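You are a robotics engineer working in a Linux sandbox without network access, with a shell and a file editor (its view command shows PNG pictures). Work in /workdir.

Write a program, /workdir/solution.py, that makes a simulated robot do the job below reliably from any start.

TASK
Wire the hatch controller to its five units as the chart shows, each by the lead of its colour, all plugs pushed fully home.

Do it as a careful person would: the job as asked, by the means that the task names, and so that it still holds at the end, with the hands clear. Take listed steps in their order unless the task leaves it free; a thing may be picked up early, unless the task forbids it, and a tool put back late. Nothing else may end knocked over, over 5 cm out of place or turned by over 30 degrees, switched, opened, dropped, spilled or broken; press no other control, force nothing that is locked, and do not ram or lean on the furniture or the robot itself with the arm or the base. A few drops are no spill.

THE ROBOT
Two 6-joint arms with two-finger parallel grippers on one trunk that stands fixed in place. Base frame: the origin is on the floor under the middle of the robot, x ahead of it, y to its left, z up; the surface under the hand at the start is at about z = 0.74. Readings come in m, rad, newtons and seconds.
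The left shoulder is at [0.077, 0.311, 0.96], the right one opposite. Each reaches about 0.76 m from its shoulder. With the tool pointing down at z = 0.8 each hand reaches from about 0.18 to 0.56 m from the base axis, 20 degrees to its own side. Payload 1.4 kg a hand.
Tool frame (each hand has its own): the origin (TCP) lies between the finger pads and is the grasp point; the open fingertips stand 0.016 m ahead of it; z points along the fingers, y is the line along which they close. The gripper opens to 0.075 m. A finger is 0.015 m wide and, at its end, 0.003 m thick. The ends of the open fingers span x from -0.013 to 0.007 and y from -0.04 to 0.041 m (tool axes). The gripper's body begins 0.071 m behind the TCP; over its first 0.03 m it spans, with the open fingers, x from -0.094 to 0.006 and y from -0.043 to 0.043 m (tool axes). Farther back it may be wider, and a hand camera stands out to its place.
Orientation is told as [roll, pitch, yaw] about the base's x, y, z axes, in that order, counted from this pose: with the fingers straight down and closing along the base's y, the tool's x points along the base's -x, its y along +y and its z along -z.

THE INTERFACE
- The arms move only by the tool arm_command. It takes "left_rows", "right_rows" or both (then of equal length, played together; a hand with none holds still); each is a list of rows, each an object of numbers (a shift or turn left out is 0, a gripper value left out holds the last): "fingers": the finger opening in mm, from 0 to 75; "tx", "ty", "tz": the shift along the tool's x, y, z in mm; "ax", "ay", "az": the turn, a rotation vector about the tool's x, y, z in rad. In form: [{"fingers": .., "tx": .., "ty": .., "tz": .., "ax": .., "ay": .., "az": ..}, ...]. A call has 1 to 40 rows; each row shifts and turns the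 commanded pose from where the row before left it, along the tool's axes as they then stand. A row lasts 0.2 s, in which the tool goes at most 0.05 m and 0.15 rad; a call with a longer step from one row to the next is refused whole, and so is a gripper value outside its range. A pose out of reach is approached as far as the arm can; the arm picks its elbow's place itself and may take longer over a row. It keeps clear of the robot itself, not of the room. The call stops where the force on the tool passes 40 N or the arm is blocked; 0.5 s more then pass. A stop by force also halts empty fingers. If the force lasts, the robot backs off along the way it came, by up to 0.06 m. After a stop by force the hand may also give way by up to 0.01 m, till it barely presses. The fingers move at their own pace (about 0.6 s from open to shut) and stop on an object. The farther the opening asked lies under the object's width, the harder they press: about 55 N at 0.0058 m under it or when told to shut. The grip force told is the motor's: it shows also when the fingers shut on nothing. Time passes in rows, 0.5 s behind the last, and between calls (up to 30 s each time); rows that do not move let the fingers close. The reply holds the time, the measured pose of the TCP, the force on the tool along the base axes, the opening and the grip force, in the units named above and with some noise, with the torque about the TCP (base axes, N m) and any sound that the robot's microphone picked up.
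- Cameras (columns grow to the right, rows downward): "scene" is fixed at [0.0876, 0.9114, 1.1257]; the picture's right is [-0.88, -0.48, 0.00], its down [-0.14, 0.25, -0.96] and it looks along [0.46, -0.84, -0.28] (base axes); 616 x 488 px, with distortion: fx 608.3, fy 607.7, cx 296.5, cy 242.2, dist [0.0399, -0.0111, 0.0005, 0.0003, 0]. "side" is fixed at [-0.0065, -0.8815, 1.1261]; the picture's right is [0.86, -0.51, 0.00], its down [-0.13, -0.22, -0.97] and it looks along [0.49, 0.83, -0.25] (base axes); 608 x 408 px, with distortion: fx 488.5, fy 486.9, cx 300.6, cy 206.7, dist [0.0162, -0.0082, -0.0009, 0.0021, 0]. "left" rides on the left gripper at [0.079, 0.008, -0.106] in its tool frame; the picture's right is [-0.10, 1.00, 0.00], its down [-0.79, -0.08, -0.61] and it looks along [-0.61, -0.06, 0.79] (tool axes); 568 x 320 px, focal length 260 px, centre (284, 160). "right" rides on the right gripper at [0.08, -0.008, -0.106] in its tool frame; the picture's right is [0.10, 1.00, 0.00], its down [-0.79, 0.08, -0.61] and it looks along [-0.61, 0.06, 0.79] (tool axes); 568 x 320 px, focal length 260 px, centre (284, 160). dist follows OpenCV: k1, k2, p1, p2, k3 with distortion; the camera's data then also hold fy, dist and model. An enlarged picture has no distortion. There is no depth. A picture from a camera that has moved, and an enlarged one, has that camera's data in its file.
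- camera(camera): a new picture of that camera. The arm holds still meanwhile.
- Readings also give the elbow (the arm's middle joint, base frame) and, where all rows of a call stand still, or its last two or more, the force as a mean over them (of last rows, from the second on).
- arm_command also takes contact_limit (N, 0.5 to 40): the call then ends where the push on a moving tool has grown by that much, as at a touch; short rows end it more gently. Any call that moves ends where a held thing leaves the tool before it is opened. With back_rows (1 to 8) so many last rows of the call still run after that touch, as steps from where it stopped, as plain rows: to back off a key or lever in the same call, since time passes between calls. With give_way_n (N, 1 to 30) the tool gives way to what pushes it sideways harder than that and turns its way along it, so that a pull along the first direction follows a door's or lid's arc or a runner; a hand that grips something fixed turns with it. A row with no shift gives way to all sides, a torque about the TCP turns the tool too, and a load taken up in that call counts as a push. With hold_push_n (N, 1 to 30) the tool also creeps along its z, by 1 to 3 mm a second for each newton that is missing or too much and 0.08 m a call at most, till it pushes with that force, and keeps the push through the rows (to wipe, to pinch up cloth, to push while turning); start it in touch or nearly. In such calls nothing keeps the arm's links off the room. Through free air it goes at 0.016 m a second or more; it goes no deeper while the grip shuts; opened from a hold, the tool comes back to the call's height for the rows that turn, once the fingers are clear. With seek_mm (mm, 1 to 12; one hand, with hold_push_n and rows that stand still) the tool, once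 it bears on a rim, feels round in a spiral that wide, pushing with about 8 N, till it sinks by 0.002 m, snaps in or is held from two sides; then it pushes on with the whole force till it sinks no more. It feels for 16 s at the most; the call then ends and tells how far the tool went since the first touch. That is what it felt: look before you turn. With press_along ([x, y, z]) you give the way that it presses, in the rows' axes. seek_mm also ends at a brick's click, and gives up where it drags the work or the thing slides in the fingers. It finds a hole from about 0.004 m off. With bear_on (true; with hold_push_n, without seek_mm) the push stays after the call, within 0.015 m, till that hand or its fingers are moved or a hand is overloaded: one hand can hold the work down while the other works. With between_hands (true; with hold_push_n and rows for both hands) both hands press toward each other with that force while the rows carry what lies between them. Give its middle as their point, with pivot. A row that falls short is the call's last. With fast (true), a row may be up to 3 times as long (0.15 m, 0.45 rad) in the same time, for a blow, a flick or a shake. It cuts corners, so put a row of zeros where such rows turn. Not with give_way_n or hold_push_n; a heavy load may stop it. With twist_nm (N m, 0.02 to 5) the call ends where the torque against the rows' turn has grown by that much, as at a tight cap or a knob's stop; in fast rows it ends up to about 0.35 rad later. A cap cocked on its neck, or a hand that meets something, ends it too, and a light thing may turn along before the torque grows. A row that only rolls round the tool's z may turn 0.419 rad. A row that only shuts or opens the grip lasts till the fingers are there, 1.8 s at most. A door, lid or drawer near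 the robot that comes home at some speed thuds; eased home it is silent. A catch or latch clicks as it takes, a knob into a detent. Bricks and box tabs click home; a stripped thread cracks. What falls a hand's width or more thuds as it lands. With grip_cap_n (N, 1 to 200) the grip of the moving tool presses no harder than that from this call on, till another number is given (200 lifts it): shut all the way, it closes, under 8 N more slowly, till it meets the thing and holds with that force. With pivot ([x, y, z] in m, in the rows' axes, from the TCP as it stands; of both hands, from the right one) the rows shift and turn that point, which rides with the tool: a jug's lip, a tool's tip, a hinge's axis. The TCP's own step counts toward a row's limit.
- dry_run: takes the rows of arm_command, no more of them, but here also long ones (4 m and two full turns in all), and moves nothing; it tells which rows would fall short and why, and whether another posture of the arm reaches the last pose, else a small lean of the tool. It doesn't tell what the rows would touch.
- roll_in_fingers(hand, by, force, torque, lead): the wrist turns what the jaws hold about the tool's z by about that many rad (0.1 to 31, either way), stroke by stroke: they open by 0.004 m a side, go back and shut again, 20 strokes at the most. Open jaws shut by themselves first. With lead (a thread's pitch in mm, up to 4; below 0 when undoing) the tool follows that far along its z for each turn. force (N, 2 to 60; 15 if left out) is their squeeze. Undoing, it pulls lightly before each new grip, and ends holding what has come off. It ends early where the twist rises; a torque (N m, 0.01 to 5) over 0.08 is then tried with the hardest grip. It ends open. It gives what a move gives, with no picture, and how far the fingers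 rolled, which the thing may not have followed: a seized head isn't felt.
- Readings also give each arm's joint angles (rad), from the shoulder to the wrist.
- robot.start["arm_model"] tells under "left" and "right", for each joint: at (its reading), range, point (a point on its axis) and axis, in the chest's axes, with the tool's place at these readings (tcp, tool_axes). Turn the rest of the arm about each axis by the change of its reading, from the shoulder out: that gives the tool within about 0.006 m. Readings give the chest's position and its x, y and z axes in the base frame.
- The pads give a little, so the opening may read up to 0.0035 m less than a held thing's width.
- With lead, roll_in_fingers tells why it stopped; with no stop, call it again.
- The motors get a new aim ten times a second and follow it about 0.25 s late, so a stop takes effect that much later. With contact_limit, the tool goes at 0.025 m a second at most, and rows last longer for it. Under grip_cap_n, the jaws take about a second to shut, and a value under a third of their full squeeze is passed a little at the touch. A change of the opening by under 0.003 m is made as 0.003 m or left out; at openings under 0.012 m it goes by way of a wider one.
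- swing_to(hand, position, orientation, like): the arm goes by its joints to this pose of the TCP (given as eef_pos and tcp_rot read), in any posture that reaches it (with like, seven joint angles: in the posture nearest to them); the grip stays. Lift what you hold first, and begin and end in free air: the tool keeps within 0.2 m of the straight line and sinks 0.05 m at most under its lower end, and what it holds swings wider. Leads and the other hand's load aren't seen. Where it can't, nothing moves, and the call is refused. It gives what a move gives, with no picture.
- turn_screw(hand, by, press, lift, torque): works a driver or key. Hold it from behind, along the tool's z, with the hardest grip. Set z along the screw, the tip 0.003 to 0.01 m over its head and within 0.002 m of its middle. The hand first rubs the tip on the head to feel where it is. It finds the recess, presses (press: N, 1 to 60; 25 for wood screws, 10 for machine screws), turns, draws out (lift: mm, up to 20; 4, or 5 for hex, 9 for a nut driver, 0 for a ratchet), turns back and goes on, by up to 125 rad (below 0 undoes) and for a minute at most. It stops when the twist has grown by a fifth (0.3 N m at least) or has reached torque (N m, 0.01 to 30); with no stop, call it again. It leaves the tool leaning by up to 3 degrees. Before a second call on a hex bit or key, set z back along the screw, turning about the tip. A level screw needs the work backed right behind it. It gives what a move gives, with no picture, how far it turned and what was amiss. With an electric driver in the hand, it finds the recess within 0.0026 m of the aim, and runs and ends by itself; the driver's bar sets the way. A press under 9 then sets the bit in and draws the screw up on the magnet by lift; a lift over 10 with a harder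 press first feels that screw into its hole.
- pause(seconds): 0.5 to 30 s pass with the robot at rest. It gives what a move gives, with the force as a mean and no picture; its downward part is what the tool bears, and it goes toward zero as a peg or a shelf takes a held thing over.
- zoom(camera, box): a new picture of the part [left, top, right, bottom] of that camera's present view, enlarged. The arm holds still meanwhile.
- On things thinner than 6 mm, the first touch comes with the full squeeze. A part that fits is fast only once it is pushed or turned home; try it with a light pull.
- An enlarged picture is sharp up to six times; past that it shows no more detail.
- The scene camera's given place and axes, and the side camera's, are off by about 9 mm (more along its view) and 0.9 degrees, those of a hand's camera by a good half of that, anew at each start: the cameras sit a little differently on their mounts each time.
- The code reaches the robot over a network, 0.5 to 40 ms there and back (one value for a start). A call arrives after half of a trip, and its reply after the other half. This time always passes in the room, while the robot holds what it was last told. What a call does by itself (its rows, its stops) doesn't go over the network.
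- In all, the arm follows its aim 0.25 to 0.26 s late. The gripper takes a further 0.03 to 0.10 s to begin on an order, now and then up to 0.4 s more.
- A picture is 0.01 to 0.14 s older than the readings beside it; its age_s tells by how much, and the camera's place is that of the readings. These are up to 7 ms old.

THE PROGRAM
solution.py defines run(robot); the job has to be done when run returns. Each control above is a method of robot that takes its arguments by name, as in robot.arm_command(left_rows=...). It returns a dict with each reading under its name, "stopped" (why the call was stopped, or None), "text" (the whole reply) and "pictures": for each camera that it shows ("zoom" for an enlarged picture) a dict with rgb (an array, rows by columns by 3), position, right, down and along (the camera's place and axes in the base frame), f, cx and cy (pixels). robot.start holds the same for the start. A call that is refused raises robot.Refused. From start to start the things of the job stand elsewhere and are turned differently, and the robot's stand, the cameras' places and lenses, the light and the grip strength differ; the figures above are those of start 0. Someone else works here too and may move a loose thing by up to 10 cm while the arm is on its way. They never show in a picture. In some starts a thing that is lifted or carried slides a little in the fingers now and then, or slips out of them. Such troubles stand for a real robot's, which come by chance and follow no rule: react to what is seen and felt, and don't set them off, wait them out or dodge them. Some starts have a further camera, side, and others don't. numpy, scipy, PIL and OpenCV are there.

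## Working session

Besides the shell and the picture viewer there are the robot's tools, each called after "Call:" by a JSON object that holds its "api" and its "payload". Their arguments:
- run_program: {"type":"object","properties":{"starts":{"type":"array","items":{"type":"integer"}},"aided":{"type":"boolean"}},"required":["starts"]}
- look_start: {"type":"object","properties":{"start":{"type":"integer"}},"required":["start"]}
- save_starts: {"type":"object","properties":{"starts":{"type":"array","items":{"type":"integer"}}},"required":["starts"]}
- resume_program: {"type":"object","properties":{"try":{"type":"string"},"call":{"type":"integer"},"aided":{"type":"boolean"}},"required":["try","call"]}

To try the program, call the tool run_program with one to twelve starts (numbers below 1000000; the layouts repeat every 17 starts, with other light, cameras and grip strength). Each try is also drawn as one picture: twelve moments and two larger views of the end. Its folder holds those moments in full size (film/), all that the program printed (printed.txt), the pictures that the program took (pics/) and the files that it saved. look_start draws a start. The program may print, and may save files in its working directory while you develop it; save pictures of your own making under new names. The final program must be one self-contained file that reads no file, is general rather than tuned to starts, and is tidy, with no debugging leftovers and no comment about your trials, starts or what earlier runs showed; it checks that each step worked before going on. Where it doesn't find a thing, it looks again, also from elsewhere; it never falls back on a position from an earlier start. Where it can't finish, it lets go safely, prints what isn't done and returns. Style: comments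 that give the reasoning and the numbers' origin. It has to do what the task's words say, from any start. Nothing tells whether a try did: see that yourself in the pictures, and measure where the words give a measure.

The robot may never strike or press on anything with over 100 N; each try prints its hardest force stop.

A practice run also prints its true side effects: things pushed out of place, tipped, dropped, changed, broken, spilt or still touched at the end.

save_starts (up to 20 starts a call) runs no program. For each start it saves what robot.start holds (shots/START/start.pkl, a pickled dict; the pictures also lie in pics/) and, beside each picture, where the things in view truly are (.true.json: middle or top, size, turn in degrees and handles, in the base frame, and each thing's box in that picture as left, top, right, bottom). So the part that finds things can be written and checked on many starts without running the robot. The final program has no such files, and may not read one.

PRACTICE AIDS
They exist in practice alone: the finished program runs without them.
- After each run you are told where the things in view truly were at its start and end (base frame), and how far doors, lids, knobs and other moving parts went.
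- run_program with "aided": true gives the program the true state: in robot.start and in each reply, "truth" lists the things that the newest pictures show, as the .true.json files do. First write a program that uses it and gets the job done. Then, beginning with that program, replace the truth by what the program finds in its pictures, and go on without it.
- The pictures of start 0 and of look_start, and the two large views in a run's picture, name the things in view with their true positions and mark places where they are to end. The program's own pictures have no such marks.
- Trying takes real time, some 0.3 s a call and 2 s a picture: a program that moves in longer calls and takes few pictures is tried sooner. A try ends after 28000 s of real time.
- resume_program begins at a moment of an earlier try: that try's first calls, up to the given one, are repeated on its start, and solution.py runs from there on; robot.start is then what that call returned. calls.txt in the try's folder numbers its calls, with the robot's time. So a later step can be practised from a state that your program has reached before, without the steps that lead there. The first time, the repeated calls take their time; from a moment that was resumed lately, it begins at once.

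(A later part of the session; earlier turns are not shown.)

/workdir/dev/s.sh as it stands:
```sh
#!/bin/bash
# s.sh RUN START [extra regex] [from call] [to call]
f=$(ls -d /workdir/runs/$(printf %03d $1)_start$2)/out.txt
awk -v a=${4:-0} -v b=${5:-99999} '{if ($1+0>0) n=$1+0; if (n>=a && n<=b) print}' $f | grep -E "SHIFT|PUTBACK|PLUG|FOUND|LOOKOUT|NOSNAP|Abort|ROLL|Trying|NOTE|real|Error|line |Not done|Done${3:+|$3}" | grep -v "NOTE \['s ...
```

Call:
{"api": "run_program", "payload": {"starts": [36,38,23,25,27,62,29,30,49,34,41,43], "aided": true}}

```text
start 36: the program ran to its end; ended at 653 s after 859 calls; force stops 0; side effects: none; picture: runs/022_start36/film.png
truly, at the start (base frame, m): red lead middle [0.728, -0.451, 0.743]; red plug middle [0.632, -0.399, 0.746], turned 77.0 degrees; red plug middle [0.619, -0.457, 0.746], turned 77.0 degrees; green lead middle [0.156, -0.27, 0.712]; green plug middle [0.244, -0.209, 0.747], turned -75.0 degrees; green plug middle [0.26, -0.27, 0.746], turned -76.0 degrees; white lead middle [0.293, 0.246, 0.743]; white plug middle [0.401, 0.232, 0.746], turned -113.0 degrees; white plug middle [0.378, 0.177, 0.746], turned -113.0 degrees; yellow lead middle [0.55, 0.412, 0.743]; yellow plug middle [0.442, 0.387, 0.747], turned 119.0 degrees; yellow plug middle [0.471, 0.334, 0.747], turned 119.0 degrees; blue lead middle [0.245, -0.071, 0.742]; blue plug middle [0.351, -0.046, 0.745], turned -93.0 degrees; blue plug middle [0.348, -0.106, 0.745], turned -93.0 degrees; wiring chart middle [0.648, 0.031, 0.873], turned -92.0 degrees
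truly, at the end (base frame, m): red lead middle [0.331, 0.038, 0.757]; red plug middle [0.44, 0.026, 0.778], turned -89.0 degrees; red plug middle [0.44, 0.1, 0.778], turned -90.0 degrees; green lead middle [0.33, 0.085, 0.753]; green plug middle [0.442, 0.172, 0.778], turned -90.0 degrees; green plug middle [0.442, -0.012, 0.778], turned -90.0 degrees; white lead middle [0.339, 0.096, 0.753]; white plug middle [0.44, 0.25, 0.778], turned -89.0 degrees; white plug middle [0.44, -0.05, 0.778], turned -91.0 degrees; yellow lead middle [0.354, -0.127, 0.76]; yellow plug middle [0.441, -0.23, 0.778], turned -90.0 degrees; yellow plug middle [0.441, -0.126, 0.778], turned -91.0 degrees; blue lead middle [0.348, -0.177, 0.76]; blue plug middle [0.439, -0.088, 0.778], turned -90.0 degrees; blue plug middle [0.439, -0.345, 0.778], turned -91.0 degrees

start 38: the program ran to its end; ended at 569 s after 746 calls; force stops 0; side effects: none; picture: runs/022_start38/film.png
truly, at the start (base frame, m): red lead middle [0.658, -0.345, 0.743]; red plug middle [0.553, -0.375, 0.746], turned 122.0 degrees; red plug middle [0.585, -0.425, 0.746], turned 122.0 degrees; green lead middle [0.246, -0.225, 0.735]; green plug middle [0.351, -0.194, 0.746], turned -89.0 degrees; green plug middle [0.352, -0.252, 0.746], turned -89.0 degrees; white lead middle [0.227, 0.273, 0.731]; white plug middle [0.334, 0.257, 0.746], turned -114.0 degrees; white plug middle [0.31, 0.204, 0.747], turned -113.0 degrees; yellow lead middle [0.726, 0.426, 0.743]; yellow plug middle [0.623, 0.385, 0.747], turned 127.0 degrees; yellow plug middle [0.659, 0.338, 0.747], turned 127.0 degrees; blue lead middle [0.315, -0.002, 0.742]; blue plug middle [0.423, -0.02, 0.745], turned -115.0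 degrees; blue plug middle [0.397, -0.074, 0.745], turned -115.0 degrees
truly, at the end (base frame, m): red lead middle [0.382, 0.109, 0.756]; red plug middle [0.49, 0.076, 0.778], turned -89.0 degrees; red plug middle [0.49, 0.15, 0.778], turned -90.0 degrees; green lead middle [0.381, 0.123, 0.754]; green plug middle [0.492, 0.222, 0.778], turned -90.0 degrees; green plug middle [0.492, 0.038, 0.778], turned -90.0 degrees; white lead middle [0.389, 0.148, 0.753]; white plug middle [0.49, 0.3, 0.778], turned -89.0 degrees; white plug middle [0.49, 0.0, 0.778], turned -90.0 degrees; yellow lead middle [0.383, -0.108, 0.755]; yellow plug middle [0.491, -0.18, 0.778], turned -90.0 degrees; yellow plug middle [0.491, -0.076, 0.778], turned -91.0 degrees; blue lead middle [0.386, -0.161, 0.752]; blue plug middle [0.489, -0.038, 0.778], turned -90.0 degrees; blue plug middle [0.489, -0.295, 0.778], turned -90.0 degrees

start 23: the program ran to its end; ended at 598 s after 779 calls; force stops 0; side effects: none; picture: runs/022_start23/film.png
truly, at the start (base frame, m): red lead middle [0.707, -0.451, 0.743]; red plug middle [0.612, -0.397, 0.746], turned 76.0 degrees; red plug middle [0.597, -0.455, 0.746], turned 76.0 degrees; green lead middle [0.286, -0.223, 0.742]; green plug middle [0.376, -0.158, 0.746], turned -69.0 degrees; green plug middle [0.397, -0.214, 0.746], turned -69.0 degrees; white lead middle [0.299, 0.284, 0.743]; white plug middle [0.407, 0.301, 0.746], turned -97.0 degrees; white plug middle [0.4, 0.242, 0.746], turned -97.0 degrees; yellow lead middle [0.734, 0.459, 0.743]; yellow plug middle [0.623, 0.467, 0.747], turned 102.0 degrees; yellow plug middle [0.636, 0.408, 0.747], turned 102.0 degrees; blue lead middle [0.314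, -0.076, 0.742]; blue plug middle [0.401, -0.039, 0.745], turned -60.0 degrees; blue plug middle [0.431, -0.091, 0.745], turned -60.0 degrees
truly, at the end (base frame, m): red lead middle [0.384, 0.087, 0.757]; red plug middle [0.49, 0.076, 0.778], turned -91.0 degrees; red plug middle [0.49, 0.15, 0.778], turned -90.0 degrees; green lead middle [0.381, 0.12, 0.754]; green plug middle [0.492, 0.222, 0.778], turned -90.0 degrees; green plug middle [0.492, 0.038, 0.778], turned -90.0 degrees; white lead middle [0.39, 0.148, 0.753]; white plug middle [0.49, 0.3, 0.778], turned -90.0 degrees; white plug middle [0.49, 0.0, 0.778], turned -90.0 degrees; yellow lead middle [0.391, -0.104, 0.758]; yellow plug middle [0.491, -0.18, 0.778], turned -91.0 degrees; yellow plug middle [0.491, -0.076, 0.778], turned -90.0 degrees; blue lead middle [0.395, -0.13, 0.756]; blue plug middle [0.489, -0.038, 0.778], turned -90.0 degrees; blue plug middle [0.489, -0.295, 0.778], turned -91.0 degrees

start 25: the program ran to its end; ended at 718 s after 970 calls; force stops 0; side effects: none; picture: runs/022_start25/film.png
truly, at the start (base frame, m): red lead middle [0.734, -0.316, 0.743]; red plug middle [0.625, -0.319, 0.746], turned 108.0 degrees; red plug middle [0.643, -0.376, 0.746], turned 108.0 degrees; green lead middle [0.221, -0.184, 0.741]; green plug middle [0.329, -0.16, 0.746], turned -93.0 degrees; green plug middle [0.326, -0.219, 0.746], turned -93.0 degrees; white lead middle [0.289, 0.19, 0.743]; white plug middle [0.375, 0.19, 0.746], turned -73.0 degrees; white plug middle [0.392, 0.133, 0.746], turned -73.0 degrees; yellow lead middle [0.53, 0.457, 0.743]; yellow plug middle [0.442, 0.49, 0.747], turned 55.0 degrees; yellow plug middle [0.407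, 0.441, 0.747], turned 55.0 degrees; blue lead middle [0.233, 0.033, 0.742]; blue plug middle [0.339, 0.057, 0.745], turned -93.0 degrees; blue plug middle [0.336, -0.002, 0.745], turned -93.0 degrees; wiring chart middle [0.642, 0.082, 0.873], turned -90.0 degrees
truly, at the end (base frame, m): red lead middle [0.33, 0.149, 0.757]; red plug middle [0.44, 0.126, 0.778], turned -90.0 degrees; red plug middle [0.44, 0.2, 0.778], turned -90.0 degrees; green lead middle [0.329, 0.179, 0.755]; green plug middle [0.442, 0.272, 0.778], turned -90.0 degrees; green plug middle [0.442, 0.088, 0.778], turned -90.0 degrees; white lead middle [0.338, 0.209, 0.753]; white plug middle [0.44, 0.349, 0.778], turned -88.0 degrees; white plug middle [0.44, 0.05, 0.778], turned -90.0 degrees; yellow lead middle [0.322, -0.093, 0.754]; yellow plug middle [0.441, -0.13, 0.778], turned -91.0 degrees; yellow plug middle [0.441, -0.026, 0.778], turned -91.0 degrees; blue lead middle [0.335, -0.108, 0.753]; blue plug middle [0.439, 0.012, 0.778], turned -90.0 degrees; blue plug middle [0.439, -0.245, 0.778], turned -90.0 degrees

start 27: the program ran to its end; ended at 706 s after 920 calls; force stops 0; side effects: none; picture: runs/022_start27/film.png
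truly, at the start (base frame, m): red lead middle [0.688, -0.248, 0.743]; red plug middle [0.574, -0.211, 0.746], turned 102.0 degrees; red plug middle [0.586, -0.269, 0.746], turned 101.0 degrees; green lead middle [0.27, -0.187, 0.742]; green plug middle [0.381, -0.179, 0.746], turned -102.0 degrees; green plug middle [0.369, -0.237, 0.746], turned -102.0 degrees; white lead middle [0.295, 0.379, 0.743]; white plug middle [0.401, 0.353, 0.746], turned -120.0 degrees; white plug middle [0.372, 0.301, 0.746], turned -120.0 degrees; yellow lead middle [0.619, 0.459, 0.743]; yellow plug middle [0.51, 0.479, 0.747], turned 95.0 degrees; yellow plug middle [0.515, 0.419, 0.747], turned 95.0 degrees; blue lead middle [0.297, 0.008, 0.742]; blue plug middle [0.403, -0.013, 0.745], turned -117.0 degrees; blue plug middle [0.376, -0.066, 0.745], turned -117.0 degrees; wiring chart middle [0.666, 0.048, 0.873], turned -90.0 degrees
truly, at the end (base frame, m): red lead middle [0.33, 0.185, 0.757]; red plug middle [0.44, 0.126, 0.778], turned -90.0 degrees; red plug middle [0.44, 0.2, 0.778], turned -90.0 degrees; green lead middle [0.331, 0.171, 0.754]; green plug middle [0.442, 0.272, 0.778], turned -90.0 degrees; green plug middle [0.442, 0.088, 0.778], turned -90.0 degrees; white lead middle [0.339, 0.199, 0.753]; white plug middle [0.44, 0.35, 0.778], turned -89.0 degrees; white plug middle [0.44, 0.05, 0.778], turned -90.0 degrees; yellow lead middle [0.331, -0.061, 0.755]; yellow plug middle [0.441, -0.13, 0.778], turned -89.0 degrees; yellow plug middle [0.441, -0.026, 0.778], turned -90.0 degrees; blue lead middle [0.335, -0.114, 0.753]; blue plug middle [0.439, 0.012, 0.778], turned -90.0 degrees; blue plug middle [0.439, -0.245, 0.778], turned -90.0 degrees

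start 62: the program ran to its end; ended at 656 s after 841 calls; force stops 0; side effects: none; picture: runs/022_start62/film.png
truly, at the start (base frame, m): red lead middle [0.559, -0.415, 0.743]; red plug middle [0.451, -0.402, 0.746], turned 99.0 degrees; red plug middle [0.46, -0.461, 0.746], turned 99.0 degrees; green lead middle [0.15, -0.187, 0.714]; green plug middle [0.249, -0.147, 0.747], turned -86.0 degrees; green plug middle [0.254, -0.208, 0.746], turned -86.0 degrees; white lead middle [0.301, 0.16, 0.743]; white plug middle [0.409, 0.189, 0.746], turned -90.0 degrees; white plug middle [0.405, 0.126, 0.746], turned -93.0 degrees; yellow lead middle [0.719, 0.285, 0.743]; yellow plug middle [0.63, 0.351, 0.747], turned 69.0 degrees; yellow plug middle [0.608, 0.295, 0.747], turned 69.0 degrees; blue lead middle [0.296, -0.033, 0.742]; blue plug middle [0.403, -0.018, 0.745], turned -97.0 degrees; blue plug middle [0.392, -0.076, 0.745], turned -99.0 degrees; wiring chart middle [0.672, -0.093, 0.873], turned -88.0 degrees
truly, at the end (base frame, m): red lead middle [0.332, 0.108, 0.757]; red plug middle [0.44, 0.076, 0.778], turned -90.0 degrees; red plug middle [0.44, 0.15, 0.778], turned -90.0 degrees; green lead middle [0.332, 0.113, 0.754]; green plug middle [0.442, 0.222, 0.778], turned -90.0 degrees; green plug middle [0.442, 0.038, 0.778], turned -90.0 degrees; white lead middle [0.339, 0.145, 0.753]; white plug middle [0.44, 0.3, 0.778], turned -89.0 degrees; white plug middle [0.44, 0.0, 0.778], turned -90.0 degrees; yellow lead middle [0.332, -0.114, 0.754]; yellow plug middle [0.441, -0.18, 0.777], turned -90.0 degrees; yellow plug middle [0.441, -0.076, 0.778], turned -90.0 degrees; blue lead middle [0.336, -0.164, 0.752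]; blue plug middle [0.439, -0.038, 0.777], turned -90.0 degrees; blue plug middle [0.439, -0.295, 0.778], turned -90.0 degrees

start 29: the program ran to its end; ended at 671 s after 903 calls; force stops 0; side effects: none; picture: runs/022_start29/film.png
truly, at the start (base frame, m): red lead middle [0.652, -0.392, 0.743]; red plug middle [0.567, -0.323, 0.746], turned 67.0 degrees; red plug middle [0.544, -0.378, 0.746], turned 67.0 degrees; green lead middle [0.346, -0.15, 0.742]; green plug middle [0.457, -0.157, 0.746], turned -109.0 degrees; green plug middle [0.438, -0.213, 0.746], turned -109.0 degrees; white lead middle [0.316, 0.287, 0.743]; white plug middle [0.4, 0.356, 0.746], turned -66.0 degrees; white plug middle [0.424, 0.301, 0.746], turned -66.0 degrees; yellow lead middle [0.721, 0.417, 0.743]; yellow plug middle [0.628, 0.478, 0.747], turned 72.0 degrees; yellow plug middle [0.61, 0.421, 0.747], turned 72.0 degrees; blue lead middle [0.35, 0.088, 0.742]; blue plug middle [0.458, 0.093, 0.745], turned -103.0 degrees; blue plug middle [0.445, 0.035, 0.745], turned -103.0 degrees
truly, at the end (base frame, m): red lead middle [0.383, 0.164, 0.757]; red plug middle [0.49, 0.126, 0.778], turned -90.0 degrees; red plug middle [0.49, 0.2, 0.778], turned -90.0 degrees; green lead middle [0.381, 0.171, 0.754]; green plug middle [0.492, 0.272, 0.778], turned -90.0 degrees; green plug middle [0.492, 0.088, 0.778], turned -90.0 degrees; white lead middle [0.39, 0.196, 0.753]; white plug middle [0.49, 0.35, 0.778], turned -89.0 degrees; white plug middle [0.49, 0.05, 0.778], turned -90.0 degrees; yellow lead middle [0.382, -0.053, 0.755]; yellow plug middle [0.491, -0.13, 0.778], turned -90.0 degrees; yellow plug middle [0.491, -0.026, 0.778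], turned -90.0 degrees; blue lead middle [0.385, -0.11, 0.752]; blue plug middle [0.489, 0.012, 0.778], turned -90.0 degrees; blue plug middle [0.489, -0.245, 0.778], turned -90.0 degrees

start 30: the program ran to its end; ended at 650 s after 865 calls; force stops 0; side effects: none; picture: runs/022_start30/film.png
truly, at the start (base frame, m): red lead middle [0.685, -0.455, 0.743]; red plug middle [0.588, -0.405, 0.746], turned 79.0 degrees; red plug middle [0.576, -0.464, 0.746], turned 79.0 degrees; green lead middle [0.256, -0.265, 0.739]; green plug middle [0.347, -0.202, 0.746], turned -71.0 degrees; green plug middle [0.367, -0.257, 0.746], turned -71.0 degrees; white lead middle [0.294, 0.267, 0.743]; white plug middle [0.403, 0.253, 0.746], turned -113.0 degrees; white plug middle [0.379, 0.198, 0.746], turned -113.0 degrees; yellow lead middle [0.702, 0.438, 0.743]; yellow plug middle [0.593, 0.416, 0.747], turned 117.0 degrees; yellow plug middle [0.62, 0.363, 0.747], turned 117.0 degrees; blue lead middle [0.348, 0.038, 0.742]; blue plug middle [0.436, 0.102, 0.745], turned -70.0 degrees; blue plug middle [0.457, 0.046, 0.745], turned -70.0 degrees
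truly, at the end (base frame, m): red lead middle [0.382, 0.106, 0.757]; red plug middle [0.49, 0.076, 0.779], turned -90.0 degrees; red plug middle [0.49, 0.15, 0.778], turned -90.0 degrees; green lead middle [0.381, 0.124, 0.754]; green plug middle [0.492, 0.222, 0.778], turned -90.0 degrees; green plug middle [0.492, 0.038, 0.778], turned -90.0 degrees; white lead middle [0.389, 0.148, 0.753]; white plug middle [0.49, 0.3, 0.778], turned -90.0 degrees; white plug middle [0.49, 0.0, 0.778], turned -90.0 degrees; yellow lead middle [0.382, -0.113, 0.755]; yellow plug middle [0.491, -0.18, 0.778], turned -90.0 degrees; yellow plug middle [0.491, -0.076, 0.777], turned -90.0 degrees; blue lead middle [0.386, -0.159, 0.752]; blue plug middle [0.489, -0.038, 0.778], turned -90.0 degrees; blue plug middle [0.489, -0.295, 0.778], turned -90.0 degrees

start 49: the program ran to its end; ended at 607 s after 770 calls; force stops 0; side effects: none; picture: runs/022_start49/film.png
truly, at the start (base frame, m): red lead middle [0.542, -0.585, 0.743]; red plug middle [0.46, -0.513, 0.746], turned 65.0 degrees; red plug middle [0.434, -0.567, 0.746], turned 65.0 degrees; green lead middle [0.269, -0.417, 0.742]; green plug middle [0.336, -0.328, 0.746], turned -53.0 degrees; green plug middle [0.372, -0.376, 0.746], turned -53.0 degrees; white lead middle [0.253, 0.165, 0.743]; white plug middle [0.358, 0.135, 0.746], turned -122.0 degrees; white plug middle [0.327, 0.084, 0.746], turned -122.0 degrees; yellow lead middle [0.689, 0.24, 0.743]; yellow plug middle [0.599, 0.304, 0.747], turned 70.0 degrees; yellow plug middle [0.578, 0.248, 0.747], turned 70.0 degrees; blue lead middle [0.267, -0.136, 0.742]; blue plug middle [0.375, -0.13, 0.745], turned -103.0 degrees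; blue plug middle [0.362, -0.189, 0.745], turned -103.0 degrees; wiring chart middle [0.662, -0.133, 0.873], turned -92.0 degrees
truly, at the end (base frame, m): red lead middle [0.332, 0.011, 0.761]; red plug middle [0.44, -0.024, 0.778], turned -90.0 degrees; red plug middle [0.44, 0.05, 0.778], turned -90.0 degrees; green lead middle [0.351, -0.028, 0.762]; green plug middle [0.441, 0.122, 0.778], turned -89.0 degrees; green plug middle [0.442, -0.062, 0.778], turned -90.0 degrees; white lead middle [0.343, 0.031, 0.753]; white plug middle [0.44, 0.2, 0.778], turned -90.0 degrees; white plug middle [0.44, -0.1, 0.778], turned -90.0 degrees; yellow lead middle [0.335, -0.183, 0.757]; yellow plug middle [0.441, -0.28, 0.777], turned -90.0 degrees; yellow plug middle [0.441, -0.176, 0.778], turned -90.0 degrees; blue lead middle [0.333, -0.273, 0.753]; blue plug middle [0.439, -0.138, 0.778], turned -90.0 degrees; blue plug middle [0.439, -0.395, 0.778], turned -90.0 degrees

start 34: the program ran to its end; ended at 657 s after 890 calls; force stops 0; side effects: none; picture: runs/022_start34/film.png
truly, at the start (base frame, m): red lead middle [0.741, -0.307, 0.743]; red plug middle [0.621, -0.303, 0.746], turned 119.0 degrees; red plug middle [0.65, -0.356, 0.746], turned 119.0 degrees; green lead middle [0.275, -0.258, 0.742]; green plug middle [0.371, -0.203, 0.746], turned -75.0 degrees; green plug middle [0.386, -0.26, 0.746], turned -75.0 degrees; white lead middle [0.287, 0.197, 0.742]; white plug middle [0.376, 0.253, 0.746], turned -75.0 degrees; white plug middle [0.395, 0.197, 0.746], turned -74.0 degrees; yellow lead middle [0.736, 0.397, 0.743]; yellow plug middle [0.633, 0.437, 0.747], turned 84.0 degrees; yellow plug middle [0.627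, 0.378, 0.747], turned 84.0 degrees; blue lead middle [0.299, 0.0, 0.742]; blue plug middle [0.399, 0.035, 0.745], turned -84.0 degrees; blue plug middle [0.407, -0.023, 0.745], turned -87.0 degrees
truly, at the end (base frame, m): red lead middle [0.385, 0.143, 0.759]; red plug middle [0.49, 0.076, 0.778], turned -90.0 degrees; red plug middle [0.489, 0.15, 0.779], turned -92.0 degrees; green lead middle [0.381, 0.121, 0.754]; green plug middle [0.492, 0.222, 0.778], turned -90.0 degrees; green plug middle [0.492, 0.038, 0.778], turned -90.0 degrees; white lead middle [0.389, 0.146, 0.753]; white plug middle [0.49, 0.3, 0.778], turned -89.0 degrees; white plug middle [0.49, 0.0, 0.778], turned -90.0 degrees; yellow lead middle [0.39, -0.1, 0.755]; yellow plug middle [0.491, -0.18, 0.778], turned -90.0 degrees; yellow plug middle [0.491, -0.076, 0.778], turned -91.0 degrees; blue lead middle [0.386, -0.168, 0.751]; blue plug middle [0.489, -0.038, 0.777], turned -90.0 degrees; blue plug middle [0.489, -0.295, 0.778], turned -90.0 degrees

start 41: the program ran to its end; ended at 823 s after 1105 calls; force stops 0; side effects: none; picture: runs/022_start41/film.png
truly, at the start (base frame, m): red lead middle [0.708, -0.474, 0.743]; red plug middle [0.632, -0.395, 0.746], turned 60.0 degrees; red plug middle [0.602, -0.447, 0.746], turned 60.0 degrees; green lead middle [0.294, -0.176, 0.742]; green plug middle [0.396, -0.129, 0.746], turned -81.0 degrees; green plug middle [0.405, -0.188, 0.746], turned -81.0 degrees; white lead middle [0.278, 0.303, 0.743]; white plug middle [0.385, 0.321, 0.746], turned -96.0 degrees; white plug middle [0.379, 0.261, 0.746], turned -96.0 degrees; yellow lead middle [0.747, 0.363, 0.743]; yellow plug middle [0.664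, 0.353, 0.747], turned 85.0 degrees; yellow plug middle [0.659, 0.293, 0.747], turned 85.0 degrees; blue lead middle [0.264, 0.017, 0.742]; blue plug middle [0.372, 0.008, 0.745], turned -111.0 degrees; blue plug middle [0.351, -0.049, 0.745], turned -111.0 degrees; wiring chart middle [0.664, 0.028, 0.873], turned -94.0 degrees
truly, at the end (base frame, m): red lead middle [0.332, 0.111, 0.756]; red plug middle [0.44, 0.076, 0.778], turned -90.0 degrees; red plug middle [0.44, 0.15, 0.778], turned -90.0 degrees; green lead middle [0.331, 0.122, 0.754]; green plug middle [0.442, 0.222, 0.778], turned -90.0 degrees; green plug middle [0.442, 0.038, 0.778], turned -90.0 degrees; white lead middle [0.339, 0.152, 0.753]; white plug middle [0.44, 0.3, 0.778], turned -89.0 degrees; white plug middle [0.44, 0.0, 0.778], turned -90.0 degrees; yellow lead middle [0.33, -0.146, 0.755]; yellow plug middle [0.441, -0.18, 0.778], turned -90.0 degrees; yellow plug middle [0.441, -0.076, 0.778], turned -91.0 degrees; blue lead middle [0.336, -0.166, 0.752]; blue plug middle [0.439, -0.038, 0.777], turned -90.0 degrees; blue plug middle [0.439, -0.295, 0.778], turned -90.0 degrees

start 43: the program ran to its end; ended at 1082 s after 1384 calls; force stops 0; side effects: none; picture: runs/022_start43/film.png
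truly, at the start (base frame, m): red lead middle [0.641, -0.381, 0.743]; red plug middle [0.546, -0.326, 0.746], turned 76.0 degrees; red plug middle [0.531, -0.384, 0.746], turned 76.0 degrees; green lead middle [0.304, -0.195, 0.742]; green plug middle [0.411, -0.162, 0.746], turned -88.0 degrees; green plug middle [0.412, -0.221, 0.746], turned -88.0 degrees; white lead middle [0.281, 0.35, 0.743]; white plug middle [0.388, 0.332, 0.746], turned -115.0 degrees; white plug middle [0.363, 0.278, 0.746], turned -115.0 degrees; yellow lead middle [0.741, 0.422, 0.743]; yellow plug middle [0.634, 0.451, 0.747], turned 91.0 degrees; yellow plug middle [0.635, 0.391, 0.747], turned 91.0 degrees; blue lead middle [0.295, 0.098, 0.742]; blue plug middle [0.4, 0.067, 0.745], turned -122.0 degrees; blue plug middle [0.368, 0.016, 0.745], turned -122.0 degrees; wiring chart middle [0.651, 0.095, 0.873], turned -86.0 degrees
truly, at the end (base frame, m): red lead middle [0.354, 0.202, 0.758]; red plug middle [0.44, 0.25, 0.778], turned -89.0 degrees; red plug middle [0.44, 0.176, 0.778], turned -90.0 degrees; green lead middle [0.331, 0.219, 0.754]; green plug middle [0.442, 0.322, 0.778], turned -90.0 degrees; green plug middle [0.442, 0.138, 0.778], turned -90.0 degrees; white lead middle [0.34, 0.25, 0.753]; white plug middle [0.44, 0.4, 0.778], turned -89.0 degrees; white plug middle [0.44, 0.1, 0.778], turned -91.0 degrees; yellow lead middle [0.356, 0.038, 0.763]; yellow plug middle [0.441, -0.08, 0.778], turned -90.0 degrees; yellow plug middle [0.441, 0.024, 0.777], turned -90.0 degrees; blue lead middle [0.335, -0.063, 0.753]; blue plug middle [0.439, 0.062, 0.778], turned -91.0 degrees; blue plug middle [0.439, -0.195, 0.778], turned -90.0 degrees
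```

```bash
cd /workdir; ls; ls dev; wc -l parts/*; cat dev/t.sh; cat dev/build.sh
```

```text
dev
parts
pics
runs
shots
solution.py
start0
view
an.py
base0.py
body.pkl
build.sh
cals.pkl
ed.py
exp1.py
exp2.py
exp3.py
exp4.py
exp_common.py
kfit.py
kfit0.pkl
kfit12.pkl
kfit13.pkl
kfit16.pkl
kin.py
lib.py
logwrap.py
main.py
main_r.py
mkresume.py
mock.py
mont.py
panels.pkl
parts_011
parts_013
parts_014
parts_016
parts_022
py
rowtex.py
rowtex2.py
s.sh
sfm.py
t.sh
t_block.py
t_cal.py
t_edge.py
t_find.py
t_k.py
t_mask.py
t_mock.py
t_rest.py
t_shape.py
t_slip.py
t_tow.py
tex.npy
    17 parts/00_head.py
   190 parts/10_geometry.py
   144 parts/20_panel.py
   180 parts/30_calibration.py
    60 parts/35_fingers.py
   264 parts/40_plugs.py
    99 parts/45_table.py
   283 parts/50_arm.py
   232 parts/60_grip.py
   155 parts/70_plugging.py
   390 parts/80_job.py
  2014 total
#!/bin/bash
# t.sh RUN START [regex] [from] [to]: terse log
/workdir/dev/s.sh "$@" | sed -e 's/ T\[.*//' | awk '/LOOKOUT/{n++; next} {if(n) print "  lookouts",n; n=0; print}'
#!/bin/bash
# build.sh [main.py]: lib for offline use; with a main, a logging solution.py
cd /workdir; cat parts/*.py > dev/lib.py
if [ -n "$1" ]; then (cat parts/*.py; cat dev/logwrap.py; cat $1) > solution.py; fi
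```

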